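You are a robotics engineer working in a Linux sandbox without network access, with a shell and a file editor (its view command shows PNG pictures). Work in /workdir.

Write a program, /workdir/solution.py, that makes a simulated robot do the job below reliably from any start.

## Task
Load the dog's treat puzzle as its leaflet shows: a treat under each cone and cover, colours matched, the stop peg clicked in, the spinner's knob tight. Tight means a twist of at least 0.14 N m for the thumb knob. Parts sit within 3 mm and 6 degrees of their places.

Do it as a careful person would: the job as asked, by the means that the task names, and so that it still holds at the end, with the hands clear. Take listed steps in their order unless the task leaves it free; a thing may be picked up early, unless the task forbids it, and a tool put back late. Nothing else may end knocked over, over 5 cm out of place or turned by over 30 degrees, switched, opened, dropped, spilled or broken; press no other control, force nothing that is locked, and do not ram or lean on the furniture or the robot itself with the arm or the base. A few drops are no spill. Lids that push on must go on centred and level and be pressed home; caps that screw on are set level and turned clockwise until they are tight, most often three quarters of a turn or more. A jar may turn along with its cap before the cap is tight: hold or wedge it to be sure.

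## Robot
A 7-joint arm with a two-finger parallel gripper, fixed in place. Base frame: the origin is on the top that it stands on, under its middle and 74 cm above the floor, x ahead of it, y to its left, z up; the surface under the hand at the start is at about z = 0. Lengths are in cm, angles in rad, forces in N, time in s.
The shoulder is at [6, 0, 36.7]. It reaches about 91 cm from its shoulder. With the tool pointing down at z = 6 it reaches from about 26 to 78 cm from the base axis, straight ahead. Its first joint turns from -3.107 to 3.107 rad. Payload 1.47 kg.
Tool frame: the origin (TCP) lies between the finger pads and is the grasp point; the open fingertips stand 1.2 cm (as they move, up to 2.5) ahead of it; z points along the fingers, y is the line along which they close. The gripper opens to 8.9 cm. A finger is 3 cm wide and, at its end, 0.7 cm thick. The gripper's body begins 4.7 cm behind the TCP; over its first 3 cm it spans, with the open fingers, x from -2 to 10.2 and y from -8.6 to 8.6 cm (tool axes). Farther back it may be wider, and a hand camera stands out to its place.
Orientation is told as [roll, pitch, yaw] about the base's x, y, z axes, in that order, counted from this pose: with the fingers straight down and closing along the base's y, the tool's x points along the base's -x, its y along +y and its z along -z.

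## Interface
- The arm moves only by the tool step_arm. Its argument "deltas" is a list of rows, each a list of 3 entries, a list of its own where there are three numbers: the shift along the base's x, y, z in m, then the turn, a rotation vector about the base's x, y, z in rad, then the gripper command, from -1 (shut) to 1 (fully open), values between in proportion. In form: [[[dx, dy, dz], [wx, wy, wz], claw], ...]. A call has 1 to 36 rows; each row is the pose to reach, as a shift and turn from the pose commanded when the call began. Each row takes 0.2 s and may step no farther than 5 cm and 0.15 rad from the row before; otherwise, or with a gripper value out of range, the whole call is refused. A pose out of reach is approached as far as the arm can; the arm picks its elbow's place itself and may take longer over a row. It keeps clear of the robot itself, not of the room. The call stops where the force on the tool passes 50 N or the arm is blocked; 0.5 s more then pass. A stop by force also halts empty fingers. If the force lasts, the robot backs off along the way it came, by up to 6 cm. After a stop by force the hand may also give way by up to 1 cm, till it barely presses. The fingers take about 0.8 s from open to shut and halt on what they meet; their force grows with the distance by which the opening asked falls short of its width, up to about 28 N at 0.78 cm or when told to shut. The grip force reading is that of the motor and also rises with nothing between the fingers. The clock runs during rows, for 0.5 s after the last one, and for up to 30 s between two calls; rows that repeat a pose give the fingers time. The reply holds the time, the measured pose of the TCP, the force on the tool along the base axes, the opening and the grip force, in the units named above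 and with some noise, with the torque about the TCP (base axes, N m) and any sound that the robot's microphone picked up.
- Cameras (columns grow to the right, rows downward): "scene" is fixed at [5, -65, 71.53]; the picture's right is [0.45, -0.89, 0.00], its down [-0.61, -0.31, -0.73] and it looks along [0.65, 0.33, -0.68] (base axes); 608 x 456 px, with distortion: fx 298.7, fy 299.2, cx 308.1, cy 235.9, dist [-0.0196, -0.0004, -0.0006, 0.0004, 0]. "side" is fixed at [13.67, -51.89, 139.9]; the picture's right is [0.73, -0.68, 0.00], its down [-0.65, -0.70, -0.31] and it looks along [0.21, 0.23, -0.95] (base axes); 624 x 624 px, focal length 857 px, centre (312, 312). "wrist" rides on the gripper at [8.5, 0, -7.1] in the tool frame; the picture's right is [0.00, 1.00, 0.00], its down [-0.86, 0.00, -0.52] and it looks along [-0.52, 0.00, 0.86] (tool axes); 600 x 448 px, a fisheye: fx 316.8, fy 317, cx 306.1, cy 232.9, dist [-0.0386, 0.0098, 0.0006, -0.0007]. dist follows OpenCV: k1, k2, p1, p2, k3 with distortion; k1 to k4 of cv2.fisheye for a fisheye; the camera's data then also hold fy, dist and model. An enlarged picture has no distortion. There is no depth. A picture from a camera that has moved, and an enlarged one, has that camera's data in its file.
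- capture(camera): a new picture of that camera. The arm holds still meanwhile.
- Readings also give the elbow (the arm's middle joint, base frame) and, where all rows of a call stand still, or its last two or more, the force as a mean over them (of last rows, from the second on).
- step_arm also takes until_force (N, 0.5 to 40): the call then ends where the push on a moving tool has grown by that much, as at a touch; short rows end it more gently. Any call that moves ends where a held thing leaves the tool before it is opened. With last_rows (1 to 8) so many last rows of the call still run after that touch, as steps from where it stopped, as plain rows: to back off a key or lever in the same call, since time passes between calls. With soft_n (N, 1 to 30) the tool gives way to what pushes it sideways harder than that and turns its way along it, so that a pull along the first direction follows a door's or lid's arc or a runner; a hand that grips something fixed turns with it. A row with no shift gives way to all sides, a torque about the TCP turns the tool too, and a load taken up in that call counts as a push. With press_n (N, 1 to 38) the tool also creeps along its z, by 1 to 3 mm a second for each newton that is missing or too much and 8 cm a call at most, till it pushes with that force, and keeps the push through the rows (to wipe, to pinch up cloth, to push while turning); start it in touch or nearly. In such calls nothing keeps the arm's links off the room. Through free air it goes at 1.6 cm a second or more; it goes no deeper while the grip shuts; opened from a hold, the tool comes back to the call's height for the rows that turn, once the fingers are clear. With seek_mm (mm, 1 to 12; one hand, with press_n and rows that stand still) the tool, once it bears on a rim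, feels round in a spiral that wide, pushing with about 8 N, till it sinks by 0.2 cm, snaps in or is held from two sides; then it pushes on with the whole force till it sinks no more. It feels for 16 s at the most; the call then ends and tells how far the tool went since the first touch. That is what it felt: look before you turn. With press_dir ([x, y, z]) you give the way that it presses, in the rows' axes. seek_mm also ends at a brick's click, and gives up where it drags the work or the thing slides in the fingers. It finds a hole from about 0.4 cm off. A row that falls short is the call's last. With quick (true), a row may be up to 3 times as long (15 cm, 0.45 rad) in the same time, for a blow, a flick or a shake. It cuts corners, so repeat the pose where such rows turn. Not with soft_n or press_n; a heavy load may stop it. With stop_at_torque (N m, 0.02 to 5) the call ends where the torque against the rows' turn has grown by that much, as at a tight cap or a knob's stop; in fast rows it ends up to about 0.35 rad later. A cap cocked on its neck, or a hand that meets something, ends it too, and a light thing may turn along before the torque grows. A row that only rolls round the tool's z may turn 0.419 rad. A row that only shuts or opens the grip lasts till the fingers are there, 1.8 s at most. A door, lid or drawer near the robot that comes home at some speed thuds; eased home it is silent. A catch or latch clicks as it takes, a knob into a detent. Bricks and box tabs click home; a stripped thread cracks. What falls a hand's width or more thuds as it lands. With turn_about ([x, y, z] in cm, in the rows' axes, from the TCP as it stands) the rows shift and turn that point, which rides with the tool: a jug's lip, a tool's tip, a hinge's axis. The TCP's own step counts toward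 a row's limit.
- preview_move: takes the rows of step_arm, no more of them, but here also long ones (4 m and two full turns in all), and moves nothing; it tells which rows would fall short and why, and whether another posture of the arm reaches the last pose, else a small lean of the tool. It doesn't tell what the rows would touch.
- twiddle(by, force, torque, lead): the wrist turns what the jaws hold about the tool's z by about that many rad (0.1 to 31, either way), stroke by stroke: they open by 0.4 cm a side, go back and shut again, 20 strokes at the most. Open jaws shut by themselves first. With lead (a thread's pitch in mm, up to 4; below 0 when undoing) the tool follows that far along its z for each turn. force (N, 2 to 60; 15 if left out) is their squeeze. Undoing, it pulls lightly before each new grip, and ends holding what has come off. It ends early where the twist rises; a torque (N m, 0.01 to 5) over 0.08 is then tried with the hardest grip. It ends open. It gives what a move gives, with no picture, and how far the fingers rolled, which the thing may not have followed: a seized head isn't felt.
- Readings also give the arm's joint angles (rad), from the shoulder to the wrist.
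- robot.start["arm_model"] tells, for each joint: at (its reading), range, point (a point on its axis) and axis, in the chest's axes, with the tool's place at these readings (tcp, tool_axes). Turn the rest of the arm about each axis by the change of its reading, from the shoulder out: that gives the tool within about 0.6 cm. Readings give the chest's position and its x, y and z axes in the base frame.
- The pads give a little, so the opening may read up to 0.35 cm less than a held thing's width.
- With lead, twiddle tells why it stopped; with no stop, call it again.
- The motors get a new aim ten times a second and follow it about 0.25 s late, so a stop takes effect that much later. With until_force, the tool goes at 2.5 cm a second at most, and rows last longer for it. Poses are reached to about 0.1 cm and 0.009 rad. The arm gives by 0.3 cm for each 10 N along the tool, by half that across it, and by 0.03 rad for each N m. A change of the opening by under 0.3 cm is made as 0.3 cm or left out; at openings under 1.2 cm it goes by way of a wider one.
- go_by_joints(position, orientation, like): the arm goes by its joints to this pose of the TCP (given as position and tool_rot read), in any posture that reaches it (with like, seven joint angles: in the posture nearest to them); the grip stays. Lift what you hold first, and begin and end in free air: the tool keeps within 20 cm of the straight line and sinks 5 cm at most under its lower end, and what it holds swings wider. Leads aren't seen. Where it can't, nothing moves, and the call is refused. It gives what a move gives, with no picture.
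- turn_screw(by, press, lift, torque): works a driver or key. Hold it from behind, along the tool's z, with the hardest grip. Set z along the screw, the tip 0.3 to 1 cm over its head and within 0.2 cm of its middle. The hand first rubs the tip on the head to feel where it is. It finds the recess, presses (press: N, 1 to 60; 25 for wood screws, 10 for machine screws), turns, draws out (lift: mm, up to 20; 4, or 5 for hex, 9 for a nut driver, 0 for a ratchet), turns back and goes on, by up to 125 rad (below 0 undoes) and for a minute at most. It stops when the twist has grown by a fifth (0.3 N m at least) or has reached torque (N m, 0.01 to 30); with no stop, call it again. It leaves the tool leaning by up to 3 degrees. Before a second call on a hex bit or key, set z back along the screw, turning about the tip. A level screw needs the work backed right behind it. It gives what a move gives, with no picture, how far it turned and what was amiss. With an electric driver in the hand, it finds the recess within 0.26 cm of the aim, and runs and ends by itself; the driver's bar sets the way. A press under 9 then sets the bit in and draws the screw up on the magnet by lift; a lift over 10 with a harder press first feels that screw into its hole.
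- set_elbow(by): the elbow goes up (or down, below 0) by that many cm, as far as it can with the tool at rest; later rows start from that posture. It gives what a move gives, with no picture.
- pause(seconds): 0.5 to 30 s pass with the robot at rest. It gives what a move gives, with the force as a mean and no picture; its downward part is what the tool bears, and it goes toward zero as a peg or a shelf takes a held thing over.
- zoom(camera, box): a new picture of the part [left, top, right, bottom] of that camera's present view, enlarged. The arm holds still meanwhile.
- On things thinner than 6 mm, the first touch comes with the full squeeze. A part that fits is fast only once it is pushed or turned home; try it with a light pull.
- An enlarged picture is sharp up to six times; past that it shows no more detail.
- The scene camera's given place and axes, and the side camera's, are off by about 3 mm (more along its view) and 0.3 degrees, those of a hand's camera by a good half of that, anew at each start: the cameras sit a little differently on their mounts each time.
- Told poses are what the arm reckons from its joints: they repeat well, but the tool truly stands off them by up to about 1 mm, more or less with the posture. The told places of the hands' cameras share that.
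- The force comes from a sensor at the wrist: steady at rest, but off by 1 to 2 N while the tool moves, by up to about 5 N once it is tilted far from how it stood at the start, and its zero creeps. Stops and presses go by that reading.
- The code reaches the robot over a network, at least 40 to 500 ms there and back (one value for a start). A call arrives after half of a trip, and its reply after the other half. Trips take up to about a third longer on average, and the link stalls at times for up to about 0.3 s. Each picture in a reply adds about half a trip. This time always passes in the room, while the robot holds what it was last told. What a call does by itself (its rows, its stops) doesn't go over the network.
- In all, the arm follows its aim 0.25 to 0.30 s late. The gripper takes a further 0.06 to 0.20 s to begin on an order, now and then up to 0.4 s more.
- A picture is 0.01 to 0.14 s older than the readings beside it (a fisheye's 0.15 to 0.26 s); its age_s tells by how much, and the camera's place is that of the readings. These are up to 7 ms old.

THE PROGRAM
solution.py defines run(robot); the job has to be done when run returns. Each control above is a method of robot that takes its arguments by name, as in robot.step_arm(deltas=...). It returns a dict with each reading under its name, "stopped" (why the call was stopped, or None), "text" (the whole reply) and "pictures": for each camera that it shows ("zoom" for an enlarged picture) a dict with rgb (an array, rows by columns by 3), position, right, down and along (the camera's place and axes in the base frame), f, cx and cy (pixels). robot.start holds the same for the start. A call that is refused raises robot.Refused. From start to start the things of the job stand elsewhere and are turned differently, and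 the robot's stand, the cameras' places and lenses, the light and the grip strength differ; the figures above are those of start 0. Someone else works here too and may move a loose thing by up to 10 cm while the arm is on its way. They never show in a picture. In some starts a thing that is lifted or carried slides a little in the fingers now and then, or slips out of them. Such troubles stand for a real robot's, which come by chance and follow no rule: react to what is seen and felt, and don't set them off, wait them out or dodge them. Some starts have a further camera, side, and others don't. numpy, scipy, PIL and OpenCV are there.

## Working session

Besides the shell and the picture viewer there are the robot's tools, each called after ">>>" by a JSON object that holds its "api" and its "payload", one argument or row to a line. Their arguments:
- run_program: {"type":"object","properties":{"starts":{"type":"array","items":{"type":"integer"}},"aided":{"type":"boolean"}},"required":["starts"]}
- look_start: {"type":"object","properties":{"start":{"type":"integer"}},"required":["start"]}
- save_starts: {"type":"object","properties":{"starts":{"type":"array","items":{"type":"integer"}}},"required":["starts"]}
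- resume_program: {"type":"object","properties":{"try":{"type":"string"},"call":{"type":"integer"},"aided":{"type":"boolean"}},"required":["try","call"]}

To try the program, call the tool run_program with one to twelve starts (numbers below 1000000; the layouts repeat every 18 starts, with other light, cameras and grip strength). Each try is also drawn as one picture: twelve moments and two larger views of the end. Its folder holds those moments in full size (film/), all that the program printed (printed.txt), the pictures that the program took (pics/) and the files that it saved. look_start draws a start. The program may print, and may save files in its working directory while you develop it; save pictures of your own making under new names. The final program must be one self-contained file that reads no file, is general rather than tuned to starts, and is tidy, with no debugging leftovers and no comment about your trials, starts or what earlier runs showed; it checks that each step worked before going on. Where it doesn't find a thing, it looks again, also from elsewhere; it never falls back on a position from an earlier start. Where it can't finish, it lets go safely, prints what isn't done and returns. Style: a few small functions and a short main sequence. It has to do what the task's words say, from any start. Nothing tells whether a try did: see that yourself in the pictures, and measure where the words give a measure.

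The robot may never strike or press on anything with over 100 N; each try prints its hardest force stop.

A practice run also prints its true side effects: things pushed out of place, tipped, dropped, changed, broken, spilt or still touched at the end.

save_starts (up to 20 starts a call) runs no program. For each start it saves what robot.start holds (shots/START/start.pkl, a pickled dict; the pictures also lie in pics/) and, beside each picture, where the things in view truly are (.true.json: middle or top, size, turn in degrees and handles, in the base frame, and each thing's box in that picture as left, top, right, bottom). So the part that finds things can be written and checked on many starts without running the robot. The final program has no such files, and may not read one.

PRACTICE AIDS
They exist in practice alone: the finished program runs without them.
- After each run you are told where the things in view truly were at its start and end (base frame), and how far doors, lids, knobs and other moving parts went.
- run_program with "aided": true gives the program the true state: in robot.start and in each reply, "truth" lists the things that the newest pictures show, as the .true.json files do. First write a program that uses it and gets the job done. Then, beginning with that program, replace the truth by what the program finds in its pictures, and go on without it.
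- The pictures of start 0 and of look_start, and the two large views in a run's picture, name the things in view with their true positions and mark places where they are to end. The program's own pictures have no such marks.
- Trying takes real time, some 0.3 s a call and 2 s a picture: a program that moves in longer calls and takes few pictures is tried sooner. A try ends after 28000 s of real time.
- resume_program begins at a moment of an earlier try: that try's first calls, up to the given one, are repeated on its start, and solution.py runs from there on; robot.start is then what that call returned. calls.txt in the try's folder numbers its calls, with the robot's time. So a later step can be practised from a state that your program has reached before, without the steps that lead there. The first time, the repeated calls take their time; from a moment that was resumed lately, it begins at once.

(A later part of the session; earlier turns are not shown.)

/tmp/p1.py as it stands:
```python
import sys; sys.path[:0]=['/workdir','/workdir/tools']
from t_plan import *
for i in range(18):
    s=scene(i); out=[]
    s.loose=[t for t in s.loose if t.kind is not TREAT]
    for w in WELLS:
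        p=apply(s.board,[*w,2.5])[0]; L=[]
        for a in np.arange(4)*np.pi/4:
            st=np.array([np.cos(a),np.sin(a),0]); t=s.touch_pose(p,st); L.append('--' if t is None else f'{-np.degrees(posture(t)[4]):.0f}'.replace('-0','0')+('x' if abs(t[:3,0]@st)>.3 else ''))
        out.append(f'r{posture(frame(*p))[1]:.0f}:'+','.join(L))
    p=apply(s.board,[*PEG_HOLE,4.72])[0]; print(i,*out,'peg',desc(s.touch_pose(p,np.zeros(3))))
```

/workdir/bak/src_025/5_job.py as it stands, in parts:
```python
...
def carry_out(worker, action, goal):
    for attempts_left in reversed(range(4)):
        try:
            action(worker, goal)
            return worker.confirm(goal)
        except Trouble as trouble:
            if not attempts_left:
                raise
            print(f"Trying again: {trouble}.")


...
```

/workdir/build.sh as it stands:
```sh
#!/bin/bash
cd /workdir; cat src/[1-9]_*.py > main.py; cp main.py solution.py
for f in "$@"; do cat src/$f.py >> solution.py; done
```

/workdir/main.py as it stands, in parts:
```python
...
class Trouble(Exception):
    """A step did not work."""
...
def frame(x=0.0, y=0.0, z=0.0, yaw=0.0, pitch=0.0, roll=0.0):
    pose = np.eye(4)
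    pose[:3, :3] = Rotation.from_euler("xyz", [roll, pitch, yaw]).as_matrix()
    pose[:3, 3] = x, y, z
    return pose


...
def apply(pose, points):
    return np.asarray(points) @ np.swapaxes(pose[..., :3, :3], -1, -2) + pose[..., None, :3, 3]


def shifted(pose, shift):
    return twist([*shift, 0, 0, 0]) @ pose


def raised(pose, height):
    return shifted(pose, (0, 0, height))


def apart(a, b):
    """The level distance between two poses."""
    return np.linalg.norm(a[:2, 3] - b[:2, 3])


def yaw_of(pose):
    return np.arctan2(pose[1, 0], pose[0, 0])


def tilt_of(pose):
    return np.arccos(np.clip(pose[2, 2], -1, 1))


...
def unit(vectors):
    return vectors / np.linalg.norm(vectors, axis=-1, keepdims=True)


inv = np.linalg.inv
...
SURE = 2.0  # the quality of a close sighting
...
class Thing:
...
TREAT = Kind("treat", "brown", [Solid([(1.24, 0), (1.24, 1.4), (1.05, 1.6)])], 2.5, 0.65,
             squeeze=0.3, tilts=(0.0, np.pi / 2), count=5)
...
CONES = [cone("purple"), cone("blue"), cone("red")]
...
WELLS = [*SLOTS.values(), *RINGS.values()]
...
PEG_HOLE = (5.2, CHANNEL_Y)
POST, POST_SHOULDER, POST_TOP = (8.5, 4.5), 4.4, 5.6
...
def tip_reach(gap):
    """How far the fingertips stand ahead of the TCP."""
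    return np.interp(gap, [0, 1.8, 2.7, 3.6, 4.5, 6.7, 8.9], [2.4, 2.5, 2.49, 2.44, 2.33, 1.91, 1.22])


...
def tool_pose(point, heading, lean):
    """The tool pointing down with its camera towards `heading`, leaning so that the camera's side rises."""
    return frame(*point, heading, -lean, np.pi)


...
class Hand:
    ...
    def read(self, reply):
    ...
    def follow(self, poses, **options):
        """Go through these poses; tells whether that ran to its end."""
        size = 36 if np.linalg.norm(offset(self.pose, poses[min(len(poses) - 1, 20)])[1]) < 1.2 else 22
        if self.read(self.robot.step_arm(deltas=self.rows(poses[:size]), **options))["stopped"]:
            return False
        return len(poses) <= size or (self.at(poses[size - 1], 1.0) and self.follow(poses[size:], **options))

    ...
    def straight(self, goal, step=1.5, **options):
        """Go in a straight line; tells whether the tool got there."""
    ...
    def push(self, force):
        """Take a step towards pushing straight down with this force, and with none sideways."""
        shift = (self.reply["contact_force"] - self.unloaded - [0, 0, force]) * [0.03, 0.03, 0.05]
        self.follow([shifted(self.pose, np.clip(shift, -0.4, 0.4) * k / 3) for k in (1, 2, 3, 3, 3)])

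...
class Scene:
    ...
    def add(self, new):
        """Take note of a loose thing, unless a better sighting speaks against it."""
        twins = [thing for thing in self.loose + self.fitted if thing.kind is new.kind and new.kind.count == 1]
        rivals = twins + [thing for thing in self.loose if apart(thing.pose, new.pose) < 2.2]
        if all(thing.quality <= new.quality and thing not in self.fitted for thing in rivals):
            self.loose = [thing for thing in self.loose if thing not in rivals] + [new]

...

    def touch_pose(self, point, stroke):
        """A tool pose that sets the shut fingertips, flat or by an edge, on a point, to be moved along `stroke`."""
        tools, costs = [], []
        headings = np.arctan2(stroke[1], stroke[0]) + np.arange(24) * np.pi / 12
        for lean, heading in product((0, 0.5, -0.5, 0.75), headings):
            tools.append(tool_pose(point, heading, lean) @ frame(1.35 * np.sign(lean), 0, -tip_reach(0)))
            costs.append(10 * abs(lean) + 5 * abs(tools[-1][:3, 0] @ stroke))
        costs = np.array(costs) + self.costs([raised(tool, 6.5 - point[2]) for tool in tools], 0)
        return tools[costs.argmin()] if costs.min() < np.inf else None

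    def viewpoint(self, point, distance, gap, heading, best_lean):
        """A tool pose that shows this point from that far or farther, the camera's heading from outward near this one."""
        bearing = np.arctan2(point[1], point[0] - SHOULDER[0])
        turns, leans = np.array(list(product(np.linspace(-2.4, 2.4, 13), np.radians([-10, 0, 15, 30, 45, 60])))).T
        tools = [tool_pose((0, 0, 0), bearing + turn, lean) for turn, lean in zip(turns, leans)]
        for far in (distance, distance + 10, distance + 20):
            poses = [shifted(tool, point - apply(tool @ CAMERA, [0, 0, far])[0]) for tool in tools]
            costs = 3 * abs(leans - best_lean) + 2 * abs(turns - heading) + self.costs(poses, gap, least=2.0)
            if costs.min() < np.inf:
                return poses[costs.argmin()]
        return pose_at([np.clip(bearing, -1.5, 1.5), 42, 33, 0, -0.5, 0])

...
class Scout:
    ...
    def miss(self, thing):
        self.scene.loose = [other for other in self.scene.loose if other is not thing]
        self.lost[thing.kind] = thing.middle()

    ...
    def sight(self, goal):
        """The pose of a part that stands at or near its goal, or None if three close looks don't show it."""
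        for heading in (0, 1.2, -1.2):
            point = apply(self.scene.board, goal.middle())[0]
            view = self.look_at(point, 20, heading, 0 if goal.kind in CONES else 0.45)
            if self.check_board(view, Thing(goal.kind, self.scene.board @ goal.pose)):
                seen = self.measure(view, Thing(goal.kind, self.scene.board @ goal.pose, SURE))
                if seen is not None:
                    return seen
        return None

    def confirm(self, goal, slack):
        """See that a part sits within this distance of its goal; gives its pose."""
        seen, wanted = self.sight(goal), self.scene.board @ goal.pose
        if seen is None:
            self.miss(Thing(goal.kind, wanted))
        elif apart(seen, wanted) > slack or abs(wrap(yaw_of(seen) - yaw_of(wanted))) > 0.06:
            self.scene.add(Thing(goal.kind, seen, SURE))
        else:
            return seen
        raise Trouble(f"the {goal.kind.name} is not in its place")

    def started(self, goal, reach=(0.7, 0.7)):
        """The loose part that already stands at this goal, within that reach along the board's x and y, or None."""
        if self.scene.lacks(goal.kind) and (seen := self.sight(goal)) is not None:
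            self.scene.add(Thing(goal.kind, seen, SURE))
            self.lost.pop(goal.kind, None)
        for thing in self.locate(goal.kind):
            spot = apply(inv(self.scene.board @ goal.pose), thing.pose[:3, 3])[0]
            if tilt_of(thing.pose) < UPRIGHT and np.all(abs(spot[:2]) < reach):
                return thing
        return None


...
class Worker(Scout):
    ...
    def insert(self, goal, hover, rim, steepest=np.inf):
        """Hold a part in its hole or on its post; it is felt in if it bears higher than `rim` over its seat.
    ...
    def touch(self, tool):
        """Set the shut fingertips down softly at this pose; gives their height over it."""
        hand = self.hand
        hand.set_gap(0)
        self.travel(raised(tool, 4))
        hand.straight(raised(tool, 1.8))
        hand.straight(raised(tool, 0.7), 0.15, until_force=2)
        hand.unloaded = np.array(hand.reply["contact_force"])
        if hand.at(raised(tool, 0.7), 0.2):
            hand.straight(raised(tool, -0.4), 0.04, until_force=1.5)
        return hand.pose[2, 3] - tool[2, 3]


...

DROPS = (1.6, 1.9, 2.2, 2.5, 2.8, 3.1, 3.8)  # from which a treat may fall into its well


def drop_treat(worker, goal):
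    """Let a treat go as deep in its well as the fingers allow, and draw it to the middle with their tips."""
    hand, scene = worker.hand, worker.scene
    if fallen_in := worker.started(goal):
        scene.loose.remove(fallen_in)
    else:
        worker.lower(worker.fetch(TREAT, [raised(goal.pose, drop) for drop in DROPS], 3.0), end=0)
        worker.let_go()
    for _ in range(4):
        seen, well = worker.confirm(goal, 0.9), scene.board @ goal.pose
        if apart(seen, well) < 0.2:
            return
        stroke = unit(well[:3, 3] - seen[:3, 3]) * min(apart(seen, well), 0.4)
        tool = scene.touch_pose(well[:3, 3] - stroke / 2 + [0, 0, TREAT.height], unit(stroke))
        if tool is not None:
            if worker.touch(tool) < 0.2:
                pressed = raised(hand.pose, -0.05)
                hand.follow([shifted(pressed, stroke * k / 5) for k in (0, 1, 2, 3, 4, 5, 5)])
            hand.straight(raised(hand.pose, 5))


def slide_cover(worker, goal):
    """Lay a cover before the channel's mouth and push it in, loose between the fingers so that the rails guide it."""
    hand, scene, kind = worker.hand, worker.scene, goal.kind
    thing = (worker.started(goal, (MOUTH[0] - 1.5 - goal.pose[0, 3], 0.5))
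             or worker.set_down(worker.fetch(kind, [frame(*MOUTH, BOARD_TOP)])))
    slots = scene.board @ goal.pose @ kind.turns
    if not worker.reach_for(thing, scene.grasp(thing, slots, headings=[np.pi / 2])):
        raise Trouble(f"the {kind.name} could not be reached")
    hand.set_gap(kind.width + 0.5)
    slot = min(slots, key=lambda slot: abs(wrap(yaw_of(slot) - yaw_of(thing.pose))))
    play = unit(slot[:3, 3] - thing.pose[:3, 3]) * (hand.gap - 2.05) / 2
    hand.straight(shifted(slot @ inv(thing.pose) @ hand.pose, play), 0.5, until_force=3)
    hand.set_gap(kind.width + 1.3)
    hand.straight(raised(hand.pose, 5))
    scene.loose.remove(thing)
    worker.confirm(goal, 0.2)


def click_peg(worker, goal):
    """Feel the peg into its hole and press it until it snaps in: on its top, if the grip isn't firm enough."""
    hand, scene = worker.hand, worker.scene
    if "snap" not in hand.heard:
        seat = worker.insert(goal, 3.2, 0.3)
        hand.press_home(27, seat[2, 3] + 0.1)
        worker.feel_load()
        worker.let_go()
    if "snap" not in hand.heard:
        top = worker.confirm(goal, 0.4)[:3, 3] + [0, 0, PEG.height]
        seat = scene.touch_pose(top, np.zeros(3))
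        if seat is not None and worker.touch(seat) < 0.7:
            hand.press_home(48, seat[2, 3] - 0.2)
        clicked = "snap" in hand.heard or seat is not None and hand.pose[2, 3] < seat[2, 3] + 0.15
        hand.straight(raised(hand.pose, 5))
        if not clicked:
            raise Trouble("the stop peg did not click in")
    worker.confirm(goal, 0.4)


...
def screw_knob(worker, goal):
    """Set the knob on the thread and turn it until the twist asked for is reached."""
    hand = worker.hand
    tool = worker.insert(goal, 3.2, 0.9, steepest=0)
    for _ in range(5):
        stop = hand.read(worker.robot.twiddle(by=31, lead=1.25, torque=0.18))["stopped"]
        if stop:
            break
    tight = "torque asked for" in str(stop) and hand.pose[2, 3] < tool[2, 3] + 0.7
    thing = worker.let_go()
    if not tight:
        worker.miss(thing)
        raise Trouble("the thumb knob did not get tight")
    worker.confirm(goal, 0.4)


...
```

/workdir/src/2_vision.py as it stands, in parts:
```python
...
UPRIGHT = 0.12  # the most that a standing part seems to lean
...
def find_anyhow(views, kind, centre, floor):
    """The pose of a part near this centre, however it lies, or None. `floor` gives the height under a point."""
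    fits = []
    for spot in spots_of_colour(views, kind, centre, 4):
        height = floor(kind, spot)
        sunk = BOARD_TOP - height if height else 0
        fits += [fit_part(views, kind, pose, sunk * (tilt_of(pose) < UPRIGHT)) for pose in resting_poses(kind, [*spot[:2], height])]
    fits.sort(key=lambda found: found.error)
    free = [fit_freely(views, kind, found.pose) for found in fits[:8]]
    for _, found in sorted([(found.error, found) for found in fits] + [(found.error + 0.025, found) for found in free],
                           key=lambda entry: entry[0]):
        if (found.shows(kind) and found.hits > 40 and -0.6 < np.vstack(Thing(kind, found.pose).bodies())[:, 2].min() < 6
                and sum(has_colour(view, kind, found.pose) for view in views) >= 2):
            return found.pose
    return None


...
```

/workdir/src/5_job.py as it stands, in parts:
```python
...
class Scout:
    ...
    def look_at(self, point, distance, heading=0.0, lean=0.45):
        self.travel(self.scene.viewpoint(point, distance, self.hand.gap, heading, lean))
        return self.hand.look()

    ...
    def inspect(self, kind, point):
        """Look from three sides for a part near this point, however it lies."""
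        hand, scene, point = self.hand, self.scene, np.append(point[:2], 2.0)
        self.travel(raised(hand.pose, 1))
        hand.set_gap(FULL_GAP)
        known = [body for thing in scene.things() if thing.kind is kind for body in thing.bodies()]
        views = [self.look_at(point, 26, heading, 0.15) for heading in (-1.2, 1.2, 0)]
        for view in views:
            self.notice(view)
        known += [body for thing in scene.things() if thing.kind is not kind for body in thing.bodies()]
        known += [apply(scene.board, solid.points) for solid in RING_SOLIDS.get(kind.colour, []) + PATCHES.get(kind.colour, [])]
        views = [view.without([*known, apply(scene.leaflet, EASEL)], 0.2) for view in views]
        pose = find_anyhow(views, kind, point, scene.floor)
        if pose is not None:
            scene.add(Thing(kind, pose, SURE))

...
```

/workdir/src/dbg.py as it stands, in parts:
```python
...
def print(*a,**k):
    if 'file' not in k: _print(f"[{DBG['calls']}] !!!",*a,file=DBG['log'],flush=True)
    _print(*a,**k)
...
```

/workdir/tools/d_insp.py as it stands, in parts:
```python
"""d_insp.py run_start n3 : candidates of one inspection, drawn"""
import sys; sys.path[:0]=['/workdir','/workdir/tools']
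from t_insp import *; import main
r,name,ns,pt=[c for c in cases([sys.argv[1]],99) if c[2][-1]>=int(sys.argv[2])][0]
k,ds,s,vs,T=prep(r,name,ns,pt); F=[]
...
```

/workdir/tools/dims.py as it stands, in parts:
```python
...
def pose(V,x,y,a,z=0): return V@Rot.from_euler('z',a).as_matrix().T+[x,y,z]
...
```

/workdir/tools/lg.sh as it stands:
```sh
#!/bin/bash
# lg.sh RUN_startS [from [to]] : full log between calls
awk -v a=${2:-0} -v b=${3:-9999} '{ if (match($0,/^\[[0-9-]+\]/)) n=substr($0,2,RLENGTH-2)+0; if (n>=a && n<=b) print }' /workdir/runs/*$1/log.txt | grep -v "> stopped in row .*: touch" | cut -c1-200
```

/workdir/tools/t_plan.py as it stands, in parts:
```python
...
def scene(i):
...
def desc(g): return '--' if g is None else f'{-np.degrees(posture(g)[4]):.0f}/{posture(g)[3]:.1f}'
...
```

View /tmp/m.png

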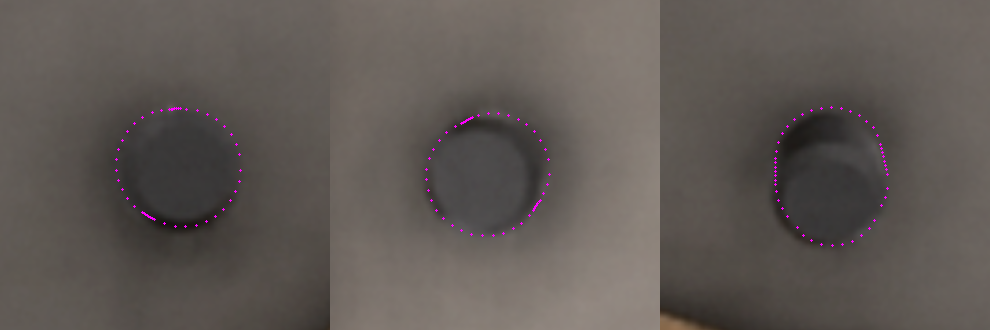

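```bash
cd /workdir; python - <<'EOF'
def sub(path,old,new):
    s=open(path).read(); assert s.count(old)==1,(path,old,s.count(old)); open(path,'w').write(s.replace(old,new))
sub('src/2_vision.py','''    for _, found in sorted([(found.error, found) for found in fits] + [(found.error + 0.025, found) for found in free],
                           key=lambda entry: entry[0]):
''','''    doubts = [found.error + 0.012 * (tilt_of(found.pose) > UPRIGHT) for found in fits] + [found.error + 0.03 for found in free]
    for found in np.array(fits + free)[np.argsort(doubts)]:
''')
sub('src/5_job.py',"[self.look_at(point, 26, heading, 0.15) for heading in (-1.2, 1.2, 0)]","[self.look_at(point, 26, heading, lean) for heading, lean in ((-1.2, 0.1), (1.2, 0.1), (0, 1.0))]")
EOF
./build.sh dbg; python tools/d_insp.py 026_start15 166 | head -3
```

```text
stop peg [161, 164, 166] [([67.7, -31.7, 1.6], 0)] spots [array([ 67.28, -31.63,   1.6 ]), array([ 68.78, -32.13,   5.8 ]), array([ 68.28, -25.13,   0.9 ]), array([ 70.28, -23.13,   0.9 ])]
fit_part [ 67.37 -31.66   1.6 ] 180 n237 s1.00 e0.037 [1, 1, 1]
fit_freely [ 67.37 -31.65   1.17] 7 n209 s0.98 e0.038 [1, 1, 1]
```

>>> {"api": "run_program", "payload": {
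  "starts": [12,14],
  "aided": true
}}

```text
start 12: the program ran to its end; ended at 724 s after 306 calls; force stops 0; side effects: none; picture: runs/029_start12/film.png
truly, at the start (base frame, cm): puzzle board middle [50.5, -18.8, 2.8], turned -48.0 degrees; liver treat middle [39.2, 4.9, 0.8], turned -11.0 degrees; liver treat middle [22.2, -9.5, 0.8], turned -1.0 degrees; liver treat middle [28.1, -2.7, 0.8], turned 19.0 degrees; liver treat middle [34.2, -6.6, 0.8], turned 62.0 degrees; liver treat middle [36.4, 9.3, 0.8], turned 134.0 degrees; wooden cone middle [40.6, 13.6, 2.6], turned -15.0 degrees; wooden cone middle [22.3, 13.0, 2.6], turned -77.0 degrees; wooden cone middle [49.7, 5.8, 2.6], turned -25.0 degrees; sliding cover middle [61.3, -49.8, 1.7], turned -54.0 degrees; sliding cover middle [64.0, -40.9, 1.7], turned -48.0 degrees; bone spinner middle [79.1, -28.0, 0.8], turned -35.0 degrees; stop peg middle [72.0, -18.7, 1.6], turned -48.0 degrees; thumb knob middle [77.4, -38.3, 1.4], turned -8.0 degrees
truly, at the end (base frame, cm): puzzle board middle [49.8, -18.6, 2.8], turned -48.0 degrees; liver treat middle [37.5, -14.1, 1.7], turned 0.0 degrees; liver treat middle [47.3, -5.3, 1.7], turned 52.0 degrees; liver treat middle [53.1, -12.2, 1.7], turned 4.0 degrees; liver treat middle [46.1, -12.6, 1.7], turned 61.0 degrees; liver treat middle [42.8, -20.1, 1.7], turned 163.0 degrees; wooden cone middle [47.3, -5.5, 5.3], turned -45.0 degrees; wooden cone middle [53.2, -12.2, 5.3], turned -129.0 degrees; wooden cone middle [46.0, -12.6, 5.3], turned -53.0 degrees; sliding cover middle [37.5, -14.1, 4.4], turned -48.0 degrees; sliding cover middle [42.9, -20.1, 4.4], turned -49.0 degrees; bone spinner middle [58.8, -22.0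, 3.5], turned -49.0 degrees; stop peg middle [48.6, -26.6, 3.1], turned 12.0 degrees; thumb knob middle [58.8, -22.0, 5.8], turned 11.0 degrees; puzzle leaflet middle [78.5, 1.7, 13.3], turned -51.0 degrees

start 14: the program ran to its end; ended at 797 s after 297 calls; force stops 0; side effects: none; picture: runs/029_start14/film.png
truly, at the start (base frame, cm): puzzle board middle [28.5, 13.2, 2.8], turned -88.0 degrees; liver treat middle [11.9, 34.3, 0.8], turned -72.0 degrees; liver treat middle [19.2, 36.4, 0.8], turned -18.0 degrees; liver treat middle [20.0, 47.7, 0.8], turned -6.0 degrees; liver treat middle [25.4, 34.6, 0.8], turned 26.0 degrees; liver treat middle [13.2, 27.0, 0.8], turned 66.0 degrees; wooden cone middle [41.5, 37.7, 2.6], turned -112.0 degrees; wooden cone middle [32.9, 41.3, 2.6], turned -86.0 degrees; wooden cone middle [32.3, 34.3, 2.6], turned -82.0 degrees; sliding cover middle [14.9, -24.1, 1.7], turned -93.0 degrees; sliding cover middle [17.2, -11.6, 1.7], turned -122.0 degrees; bone spinner middle [41.1, -13.8, 0.8], turned -95.0 degrees; stop peg middle [27.4, -12.3, 1.6], turned -77.0 degrees; thumb knob middle [32.0, -19.4, 1.4], turned -114.0 degrees; puzzle leaflet middle [58.8, 5.2, 13.3], turned -96.0 degrees
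truly, at the end (base frame, cm): puzzle board middle [28.5, 13.0, 2.8], turned -87.0 degrees; liver treat middle [35.2, 15.8, 1.7], turned -118.0 degrees; liver treat middle [22.4, 16.0, 1.7], turned -92.0 degrees; liver treat middle [29.5, 20.1, 1.7], turned -32.0 degrees; liver treat middle [21.9, 24.1, 1.7], turned -17.0 degrees; liver treat middle [34.9, 24.7, 1.7], turned 16.0 degrees; wooden cone middle [34.7, 24.8, 5.3], turned -108.0 degrees; wooden cone middle [35.1, 15.7, 5.3], turned -116.0 degrees; wooden cone middle [29.4, 20.0, 5.3], turned -91.0 degrees; sliding cover middle [21.8, 24.2, 4.4], turned -88.0 degrees; sliding cover middle [22.1, 16.2, 4.4], turned -87.0 degrees; bone spinner middle [33.3, 4.8, 3.5], turned 91.0 degrees; stop peg middle [22.5, 7.5, 3.1], turned -49.0 degrees; thumb knob middle [33.4, 4.7, 5.8], turned -62.0 degrees; puzzle leaflet middle [58.8, 5.2, 13.3], turned -96.0 degrees
Trying again: the yellow cover is not in its place.
```

```bash
cd /workdir; cat > tools/rs.sh <<'EOF'
#!/bin/bash
# rs.sh RUN : compact results
for d in /workdir/runs/*$1*; do echo "== $(basename $d)"; grep -E "RESULT|touch:|!!!|MISSING|False|heard|left the|unflip|limit|blocked|inspect|ASIDE|twist" $d/log.txt | sed -E 's/confirm: //; s/RESULT //; s/ yaw -?0 / /; s/tilt 0 //; s/ t=[0-9.]+//; s/ +/ /g; s/ M \[.*//' | cut -c1-${W:-150} | head -${N:-60}; done
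EOF
chmod +x tools/rs.sh; tools/rs.sh 029
```

```text
== 029_start12
[29] seen [ 0.18 -0.09] treat [ 0.07 -0.06 0. ]
[34] touch: -0.01 F [-1.1 0.2 4.9] psi 0.7 lean -0
[38] seen [ 0.04 -0.07] treat [-0.07 -0.07 0. ]
[53] seen [ 0.13 -0.04] treat [ 0.01 -0.07 0. ]
[61] grip: treat False gap 3.97 f 0.1 r29 psi -0.2 lean -0
[70] inspect: treat at [34.2 -6.66] (n191 s0.90 e0.058)(n185 s0.87 e0.061)(n180 s0.84 e0.063) known [28.03 -2.73 0.8 ] q1.0 err [-0.07 -0.03 0. ] ; [2
[85] seen [0.12 0.02] treat [0.07 0.07 0. ]
[100] seen [ 0.04 -0.09] treat [-0.05 -0.07 0. ]
[115] seen [-0.01 0.15] treat [-0.12 0.17 0. ]
[140] seen [-0.11 -0. ] yellow cover [-0. 0. 0.01] yaw 1
[164] seen [0.02 0.01] green cover [-0. 0.07 0.01]
[176] > the tool went since the first touch: [-0.03, 0.21, -0.63] | stopped in row 8: it sank and bears again, or is held from two sides F [0.2, -0.1,
[191] seen [-0.1 0.19] stop peg [-0.07 0.1 0.48] tilt 4 BAD
[196] touch: 0.60 F [0.1 0. 0.1] psi 0.0 lean -0
[206] > heard: snap F [-2.0, -0.7, 24.5]
[213] seen [-0.06 0.03] stop peg [ 0.01 0.03 -0.02] tilt 1
[225] > the tool went since the first touch: [-0.18, 0.02, -0.58] | stopped in row 8: it sank and bears again, or is held from two sides F [0.8, -0.1,
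[229] seen [-0.01 -0.05] purple cone [-0.07 -0.08 -0.02]
[244] seen [ 0.02 -0.01] blue cone [-0.12 0. -0.02]
[259] seen [0.04 0.08] red cone [ 0.03 0.03 -0.02]
[274] seen [ 0.09 -0.03] spinner [ 0.04 0.05 -0.02]
[286] put_aside: ASIDE [ 0.13 42.99 8.55 -0. -0.52 0.01]
[298] > the tool went since the first touch: [-0.76, 0.15, -0.03] F [2.9, 0.9, 7.0]
[301] > fingers rolled: 2.321 | strokes: 3 | stopped: the twist at the wrist rose to the torque asked for F [0.7, -0.3, -1.1]
[305] seen [0.01 0.08] thumb knob [ 0.05 -0.09 0. ]
== 029_start14
[34] seen [ 0.19 -0.03] treat [ 0.18 0.09 -0. ]
[49] seen [0.3 0.15] treat [ 0.29 0.21 -0. ] BAD
[54] touch: 0.48 F [1. 0.6 0.9] psi -0.3 lean -29
[57] seen [0.34 0.12] treat [ 0.29 0.21 -0. ] BAD
[62] touch: 0.50 F [0.3 0.2 0.1] psi -0.4 lean -29
[65] seen [0.26 0.09] treat [ 0.29 0.21 -0. ] BAD
[70] touch: 0.53 F [0.4 0. 0.2] psi -0.4 lean -29
[73] seen [0.23 0.08] treat [ 0.29 0.21 -0. ] BAD
[78] touch: 0.47 F [ 0.1 -0.2 0.2] psi -0.4 lean -29
[94] seen [0.06 0.06] treat [ 0.04 0.04 -0. ]
[109] seen [0.1 0.06] treat [ 0.04 -0.01 -0. ]
[124] seen [0.1 0.12] treat [ 0.13 0.1 -0. ]
[149] !!! Trying again: the yellow cover is not in its place.
[160] seen [-0.1 -0.16] yellow cover [ 0.08 -0.01 0.01]
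[184] measure: green cover MISSING (n16 s0.50 e0.132) err [ 0.07 -0.12 -0. ] yaw 0.2
[187] seen [-0.03 0.15] green cover [ 0.08 -0.08 0.01]
[200] > the tool went since the first touch: [0.3, -0.29, -0.27] | stopped in row 8: it sank and bears again, or is held from two sides F [4.5, -6.2, 
[208] > heard: snap F [0.8, 0.1, 17.1]
[214] seen [-0.05 -0.01] stop peg [ 0.08 0.02 -0.02] tilt 2
[226] > the tool went since the first touch: [0.13, -0.01, -0.19] F [-9.6, 4.9, 6.6]
[230] seen [ 0.1 -0.18] purple cone [ 0.06 0.07 -0.02]
[245] seen [0.02 0.02] blue cone [ 0.05 -0.06 -0.02]
[257] > the tool went since the first touch: [-0.1, -0.06, -0.54] | stopped in row 8: it sank and bears again, or is held from two sides F [-0.5, -0.1
[261] seen [-0.01 0.03] red cone [ 0.04 -0.09 -0.02]
[274] > the tool went since the first touch: [-0.11, 0.25, -0.36] | stopped in row 8: it sank and bears again, or is held from two sides F [-0.1, -0.7
[278] seen [-0.02 0.01] spinner [-0.05 -0.04 -0.02] yaw -1
[292] > fingers rolled: 3.194 | strokes: 4 | stopped: the twist at the wrist rose to the torque asked for F [0.2, 0.1, -0.1]
[296] seen [ 0.06 -0.01] thumb knob [ 0.05 -0.04 0. ]
```

```bash
cd /workdir; tools/lg.sh 029_start14 125 232 | grep -v push: | cut -c1-150; tools/lg.sh 029_start12 276 306 | cut -c1-150
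```

```text
[127] measure: yellow cover  (n150 s0.98 e0.028)(n111 s0.74 e0.083) err [ 0.06 -0.05 -0.02] yaw 0.2
[130] grip: yellow cover True gap 2.2 f 26.1 r26 psi 1.2 lean -22 t=262.3
[133] check_board: True (n237 s0.86 e0.064) err [ 0.06 -0.13] -0.1
[135] lower: -0.00 (tool z 7.1)
[140] measure: yellow cover  (n141 s0.92 e0.033) err [-0.04 -0.02 -0.  ] yaw -0.4
[149] check_board: True (n543 s0.94 e0.048) err [-0.03 -0.09] 0.0
[149] measure: yellow cover  (n18 s1.00 e0.010) err [-0.24  0.1  -0.  ] yaw -4.1
[149] confirm TROUBLE the yellow cover is not in its place (n18 s1.00 e0.010)
[149] !!! Trying again: the yellow cover is not in its place.
[152] measure: yellow cover  (n17 s1.00 e0.004) err [-0.24 -0.01 -0.  ] yaw -1.6
[160] check_board: True (n534 s0.93 e0.049) err [-0.04 -0.09] 0.1
[160] measure: yellow cover  (n18 s1.00 e0.015) err [-0.22  0.07 -0.  ] yaw -1.9
[160] confirm: seen [-0.1  -0.16] RESULT yellow cover [ 0.08 -0.01  0.01] yaw 0 tilt 0 t=323.1
[163] measure: green cover  (n155 s0.99 e0.024)(n113 s0.73 e0.071) err [ 0.04 -0.12 -0.02] yaw -0.1
[166] grip: green cover True gap 2.2 f 25.2 r16 psi 0.2 lean -30 t=336.8
[169] check_board: True (n206 s0.90 e0.052) err [ 0.08 -0.12] -0.0
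[171] lower: 0.52 (tool z 7.1)
[176] measure: green cover  (n154 s1.00 e0.028) err [-0.15 -0.12 -0.01] yaw 0.6
[184] check_board: True (n504 s0.98 e0.041) err [ 0.   -0.18] 0.2
[184] measure: green cover MISSING (n16 s0.50 e0.132) err [ 0.07 -0.12 -0.  ] yaw 0.2
[187] check_board: True (n458 s0.94 e0.045) err [ 0.04 -0.08] 0.5
[187] measure: green cover  (n34 s0.89 e0.062) err [ 0.24 -0.02 -0.  ] yaw -1.5
[187] confirm: seen [-0.03  0.15] RESULT green cover [ 0.08 -0.08  0.01] yaw 0 tilt 0 t=377.8
[191] measure: stop peg  (n89 s0.98 e0.030) err [-0.08 -0.06  0.  ]
[194] grip: stop peg True gap 2.67 f 23.8 r25 psi 0.1 lean -30 t=396.9
[197] check_board: True (n166 s0.92 e0.038) err [ 0.05 -0.13] -0.3
[199] lower: 1.08 (tool z 5.8)
[200]   > the tool went since the first touch: [0.3, -0.29, -0.27] | stopped in row 8: it sank and bears again, or is held from two sides F [4.5, -6.2
[208]   > heard: snap F [0.8, 0.1, 17.1] M [-0.15, 0.03, 0.07] gap 2.67
[214] check_board: True (n480 s0.92 e0.043) err [ 0.02 -0.14] 0.3
[214] measure: stop peg  (n77 s0.97 e0.023) err [ 0.02 -0.04  0.02] TILT 2
[214] confirm: seen [-0.05 -0.01] RESULT stop peg [ 0.08  0.02 -0.02] yaw 0 tilt 2 t=446.1
[217] measure: purple cone  (n110 s0.93 e0.041) err [-0.06 -0.04  0.  ]
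[220] grip: purple cone True gap 2.76 f 24.2 r43 psi -0.1 lean -0 t=458.8
[223] check_board: True (n379 s0.89 e0.054) err [ 0.01 -0.12] 0.0
[225] lower: 0.50 (tool z 8.4)
[226]   > the tool went since the first touch: [0.13, -0.01, -0.19] F [-9.6, 4.9, 6.6] M [0.22, 0.27, -0.04] gap 2.73
[230] check_board: True (n393 s0.86 e0.057) err [-0.   -0.04] 0.0
[230] measure: purple cone  (n94 s0.87 e0.055) err [-0.25 -0.1   0.02]
[230] confirm: seen [ 0.1  -0.18] RESULT purple cone [ 0.06  0.07 -0.02] yaw -0 tilt 0 t=492.3
[277] measure: thumb knob  (n62 s0.94 e0.040) err [ 0.04 -0.12  0.  ]
[280] grip: thumb knob True gap 3.28 f 26.4 r80 psi -0.1 lean 30 t=512.6
[284] lower: -0.03 (tool z 3.6)
[286] put_aside: ASIDE [ 0.13 42.99  8.55 -0.   -0.52  0.01]
[289] measure: thumb knob  (n83 s1.00 e0.039) err [ 0.05 -0.13  0.  ]
[292] grip: thumb knob True gap 3.28 f 25.8 r44 psi 0.0 lean -0 t=536.3
[295] check_board: True (n94 s0.88 e0.043) err [ 0.05 -0.04] 0.4
[297] lower: 0.97 (tool z 8.3)
[298]   > the tool went since the first touch: [-0.76, 0.15, -0.03] F [2.9, 0.9, 7.0] M [-0.14, 0.16, -0.02] gap 3.23
[299]   > fingers rolled: 19.024 | strokes: 7 F [0.2, -0.4, -0.9] M [0.05, 0.04, 0.0] gap 4.8
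[300]   > fingers rolled: 15.708 | strokes: 6 F [0.1, -0.6, -1.0] M [0.08, 0.03, -0.01] gap 4.8
[301]   > fingers rolled: 2.321 | strokes: 3 | stopped: the twist at the wrist rose to the torque asked for F [0.7, -0.3, -1.1] M [0.05, 0.11, -0.01] 
[305] check_board: True (n67 s1.00 e0.012) err [ 0.03 -0.02] -0.2
[305] measure: thumb knob  (n66 s1.00 e0.039) err [0.12 0.08 0.  ]
[305] confirm: seen [0.01 0.08] RESULT thumb knob [ 0.05 -0.09  0.  ] yaw 0 tilt 0 t=722.1
[306] cpu 23
```

```bash
cd /workdir; python tools/vw.py 29 29.14/149:110 29.14/184:110 29.14/187:110 29.12/305:300 29.14/57:70 29.14/230:110
```

```text
(no output)
```

View /tmp/m.png

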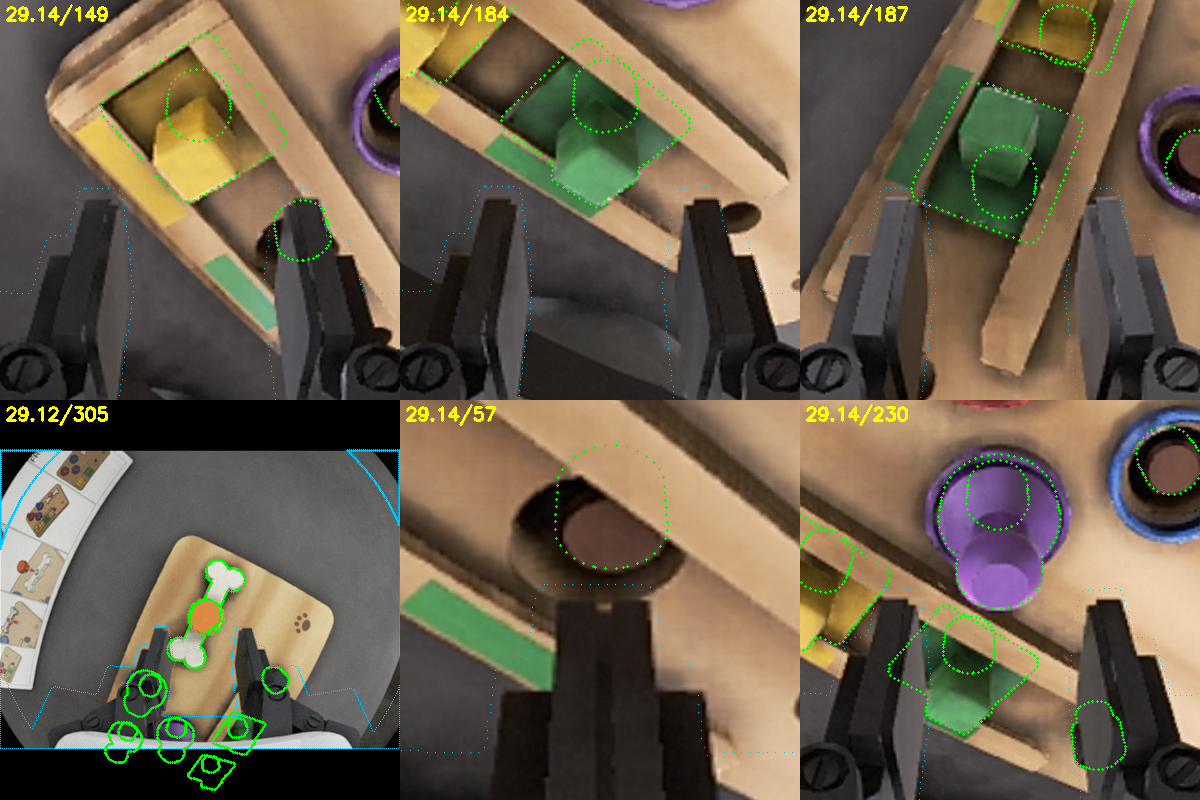

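```bash
cd /workdir; cat > tools/ed.py <<'EOF'
def sub(path,old,new):
    s=open(path).read(); assert s.count(old)==1,(path,old,s.count(old)); open(path,'w').write(s.replace(old,new))
def between(path,a,b,new):
    s=open(path).read(); i=s.index(a); j=s.index(b,i); open(path,'w').write(s[:i]+new+s[j:])
S,V,M,P,J,D=['/workdir/src/'+n+'.py' for n in '1_shapes 2_vision 3_motion 4_plan 5_job dbg'.split()]
EOF
PYTHONPATH=tools python - <<'EOF'
from ed import *
between(P,'    def touch_pose(','    def viewpoint(','''    def touch_pose(self, point, leans, stroke=(0, 0, 0)):
        """A tool pose that sets the shut fingertips on a point, flat or by an edge, best side by side along `stroke`."""
        tools, costs = [], []
        for lean, turn in product(leans, np.arange(24) * np.pi / 12):
            edge = 1.4 * np.sign(lean) * (abs(lean) > 0.2)
            tools.append(tool_pose(point, np.arctan2(stroke[1], stroke[0]) + turn, lean) @ frame(edge, 0, -tip_reach(0)))
            costs.append(30 * abs(lean) + 5 * abs(tools[-1][:3, 0] @ stroke))
        costs = (np.array(costs) + self.costs(tools, 0, skip=Thing(None, self.board))
                 + self.costs([raised(tool, 4) for tool in tools], 0))
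        return tools[costs.argmin()] if costs.min() < np.inf else None

''')
sub(P,'''the camera's heading from outward near this one."""''','''best with this lean and this heading from outward."""''')
sub(P,'''            costs = 3 * abs(leans - best_lean) + 2 * abs(turns - heading) + self.costs(poses, gap, least=2.0)
''','''            costs = self.costs(poses, gap, least=2.0)
            costs += 8 * abs(leans - best_lean) if heading is None else 3 * abs(leans - best_lean) + 2 * abs(turns - heading)
''')
sub(J,"for heading in (0, 1.2, -1.2):\n            point = apply","for heading in (None, 1.6, -1.6):\n            point = apply")
sub(J,"0 if goal.kind in CONES else 0.45)","0 if goal.kind in CONES else 0.5)")
between(J,'    def confirm(','    def started(','''    def confirm(self, goal, slack=(0.4, 0.4, 0.06)):
        """See that a part sits at its goal, within this slack along the board's x and y and in its turn; gives its pose."""
        seen, wanted = self.sight(goal), self.scene.board @ goal.pose
        if seen is None:
            self.miss(Thing(goal.kind, wanted))
        elif np.any(np.abs([*(inv(wanted) @ seen)[:2, 3], yaw_of(inv(wanted) @ seen)]) > slack):
            self.scene.add(Thing(goal.kind, seen, SURE))
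        else:
            return seen
        raise Trouble(f"the {goal.kind.name} is not in its place")

''')
s=open(J).read(); s=s.replace("worker.confirm(goal, 0.4)","worker.confirm(goal)").replace("confirm(goal, 0.9)","confirm(goal, 0.9)").replace("confirm(goal, 0.2)","confirm(goal, (0.22, 0.6, 0.15))"); open(J,'w').write(s)
between(J,'        if apart(seen, well) < 0.2:','def slide_cover(','''        stroke = unit(well[:3, 3] - seen[:3, 3]) * min(apart(seen, well), 0.4)
        top = well[:3, 3] + [0, 0, TREAT.height]
        if apart(seen, well) < 0.2 or (tool := scene.touch_pose(top - stroke / 2, (0, -0.07, -0.14), unit(stroke))) is None:
            return
        if worker.touch(tool) < 0.2:
            hand.push(3)
            hand.follow([shifted(hand.pose, stroke * k / 5) for k in (1, 2, 3, 4, 5, 5)])
        hand.straight(raised(hand.pose, 5))


''')
sub(J,"scene.touch_pose(top, np.zeros(3))","scene.touch_pose(top, (0, -0.25, 0.25, -0.5, 0.5))")
sub(J,"raised(tool, -0.4), 0.04, until_force=1.5)","raised(tool, -0.3), 0.028, until_force=1.5)")
sub(J,"worker.insert(goal, 3.2, 0.9, steepest=0)","worker.insert(goal, 3.2, 1.1, steepest=0)")
EOF
./build.sh; sed -i 's/s.touch_pose(p,st)/s.touch_pose(p,(0,-.07,-.14),st)/; s/s.touch_pose(p,np.zeros(3))/s.touch_pose(p,(0,-.25,.25,-.5,.5))/; s/for i in range(18)/for i in (13,14,16,5)/' /tmp/p1.py; cat >> /tmp/p1.py <<'EOF'
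    print('   views',[desc(s.viewpoint(apply(s.board,[*w,2.5])[0],20,3.3,None,.5)) for w in WELLS+[PEG_HOLE,POST]])
EOF
python /tmp/p1.py; grep -h -B2 "went since" runs/029*/log.txt | grep lower
```

```text
13 r30:0,0,0,0 r37:0,0,0,0 r38:0,0,0,0 r45:0,0,0,0 r38:0,0,0,0 peg -0/0.0
   views ['30/1.7', '30/-1.3', '30/0.9', '30/0.0', '30/-0.9', '30/0.0', '30/0.0']
14 r29:0,0,0,0 r23:--,--,--,-- r31:0,0,0,0 r33:0,0,0,0 r38:0,0,0,0 peg -29/0.1
   views ['30/1.7', '30/-2.1', '30/-1.3', '30/1.3', '30/0.9', '30/2.5', '30/1.7']
16 r33:0,0,0,0 r27:-4x,-4x,-4,-4 r34:0,0,0,0 r36:0,0,0,0 r42:0,0,0,0 peg -29/0.0
   views ['30/-1.3', '30/1.7', '30/1.3', '30/-1.3', '30/-0.4', '30/2.1', '30/1.7']
5 r51:0,0,0,0 r43:0,0,0,0 r48:0,0,0,0 r46:0,0,0,0 r54:0,0,0,0 peg -0/0.0
   views ['30/0.0', '30/0.0', '30/0.0', '30/0.0', '30/0.0', '30/-1.3', '30/1.3']
[175] lower: 1.14 (tool z 5.7)
[224] lower: 0.56 (tool z 8.4)
[297] lower: 0.97 (tool z 8.3)
[199] lower: 1.08 (tool z 5.8)
[225] lower: 0.50 (tool z 8.4)
[256] lower: 0.51 (tool z 8.5)
[273] lower: 1.49 (tool z 5.8)
```

```bash
cd /workdir; PYTHONPATH=tools python - <<'EOF'
from ed import *
between(P,'    def touch_pose(','            costs.append(30','''    def touch_pose(self, point, stances, stroke=(0, 0, 0)):
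        """A tool pose that sets the shut fingertips on a point, best side by side along `stroke`, or None.
        A stance is a lean, and how far the tips' middle then stands aside."""
        tools, costs = [], []
        for (lean, aside), turn in product(stances, np.arange(24) * np.pi / 12):
            tools.append(tool_pose(point, np.arctan2(stroke[1], stroke[0]) + turn, lean) @ frame(aside, 0, -tip_reach(0)))
''')
sub(J,"(0, -0.07, -0.14), unit(stroke)","IN_A_WELL, unit(stroke)")
sub(J,"(0, -0.25, 0.25, -0.5, 0.5))","ON_THE_PEG)")
sub(J,"into its well\n","into its well\nIN_A_WELL = [(lean, 1.2 * lean) for lean in (0, -0.07, -0.14, -0.2, -0.27)]  # stances of the shut fingers\nON_THE_PEG = [(lean, 1.4 * np.sign(lean)) for lean in (0, -0.25, 0.25, -0.5, 0.5)]\n")
EOF
./build.sh dbg; sed -i 's/(0,-.07,-.14)/IN_A_WELL/; s/(0,-.25,.25,-.5,.5)/ON_THE_PEG/' /tmp/p1.py; python /tmp/p1.py | grep -v views
```

```text
13 r30:0,0,0,0 r37:0,0,0,0 r38:0,0,0,0 r45:0,0,0,0 r38:0,0,0,0 peg -0/0.0
14 r29:0,0,0,0 r23:-11,-11x,-11,-11 r31:0,0,0,0 r33:0,0,0,0 r38:0,0,0,0 peg -29/0.1
16 r33:0,0,0,0 r27:-4x,-4x,-4,-4 r34:0,0,0,0 r36:0,0,0,0 r42:0,0,0,0 peg -29/0.0
5 r51:0,0,0,0 r43:0,0,0,0 r48:0,0,0,0 r46:0,0,0,0 r54:0,0,0,0 peg -0/0.0
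```

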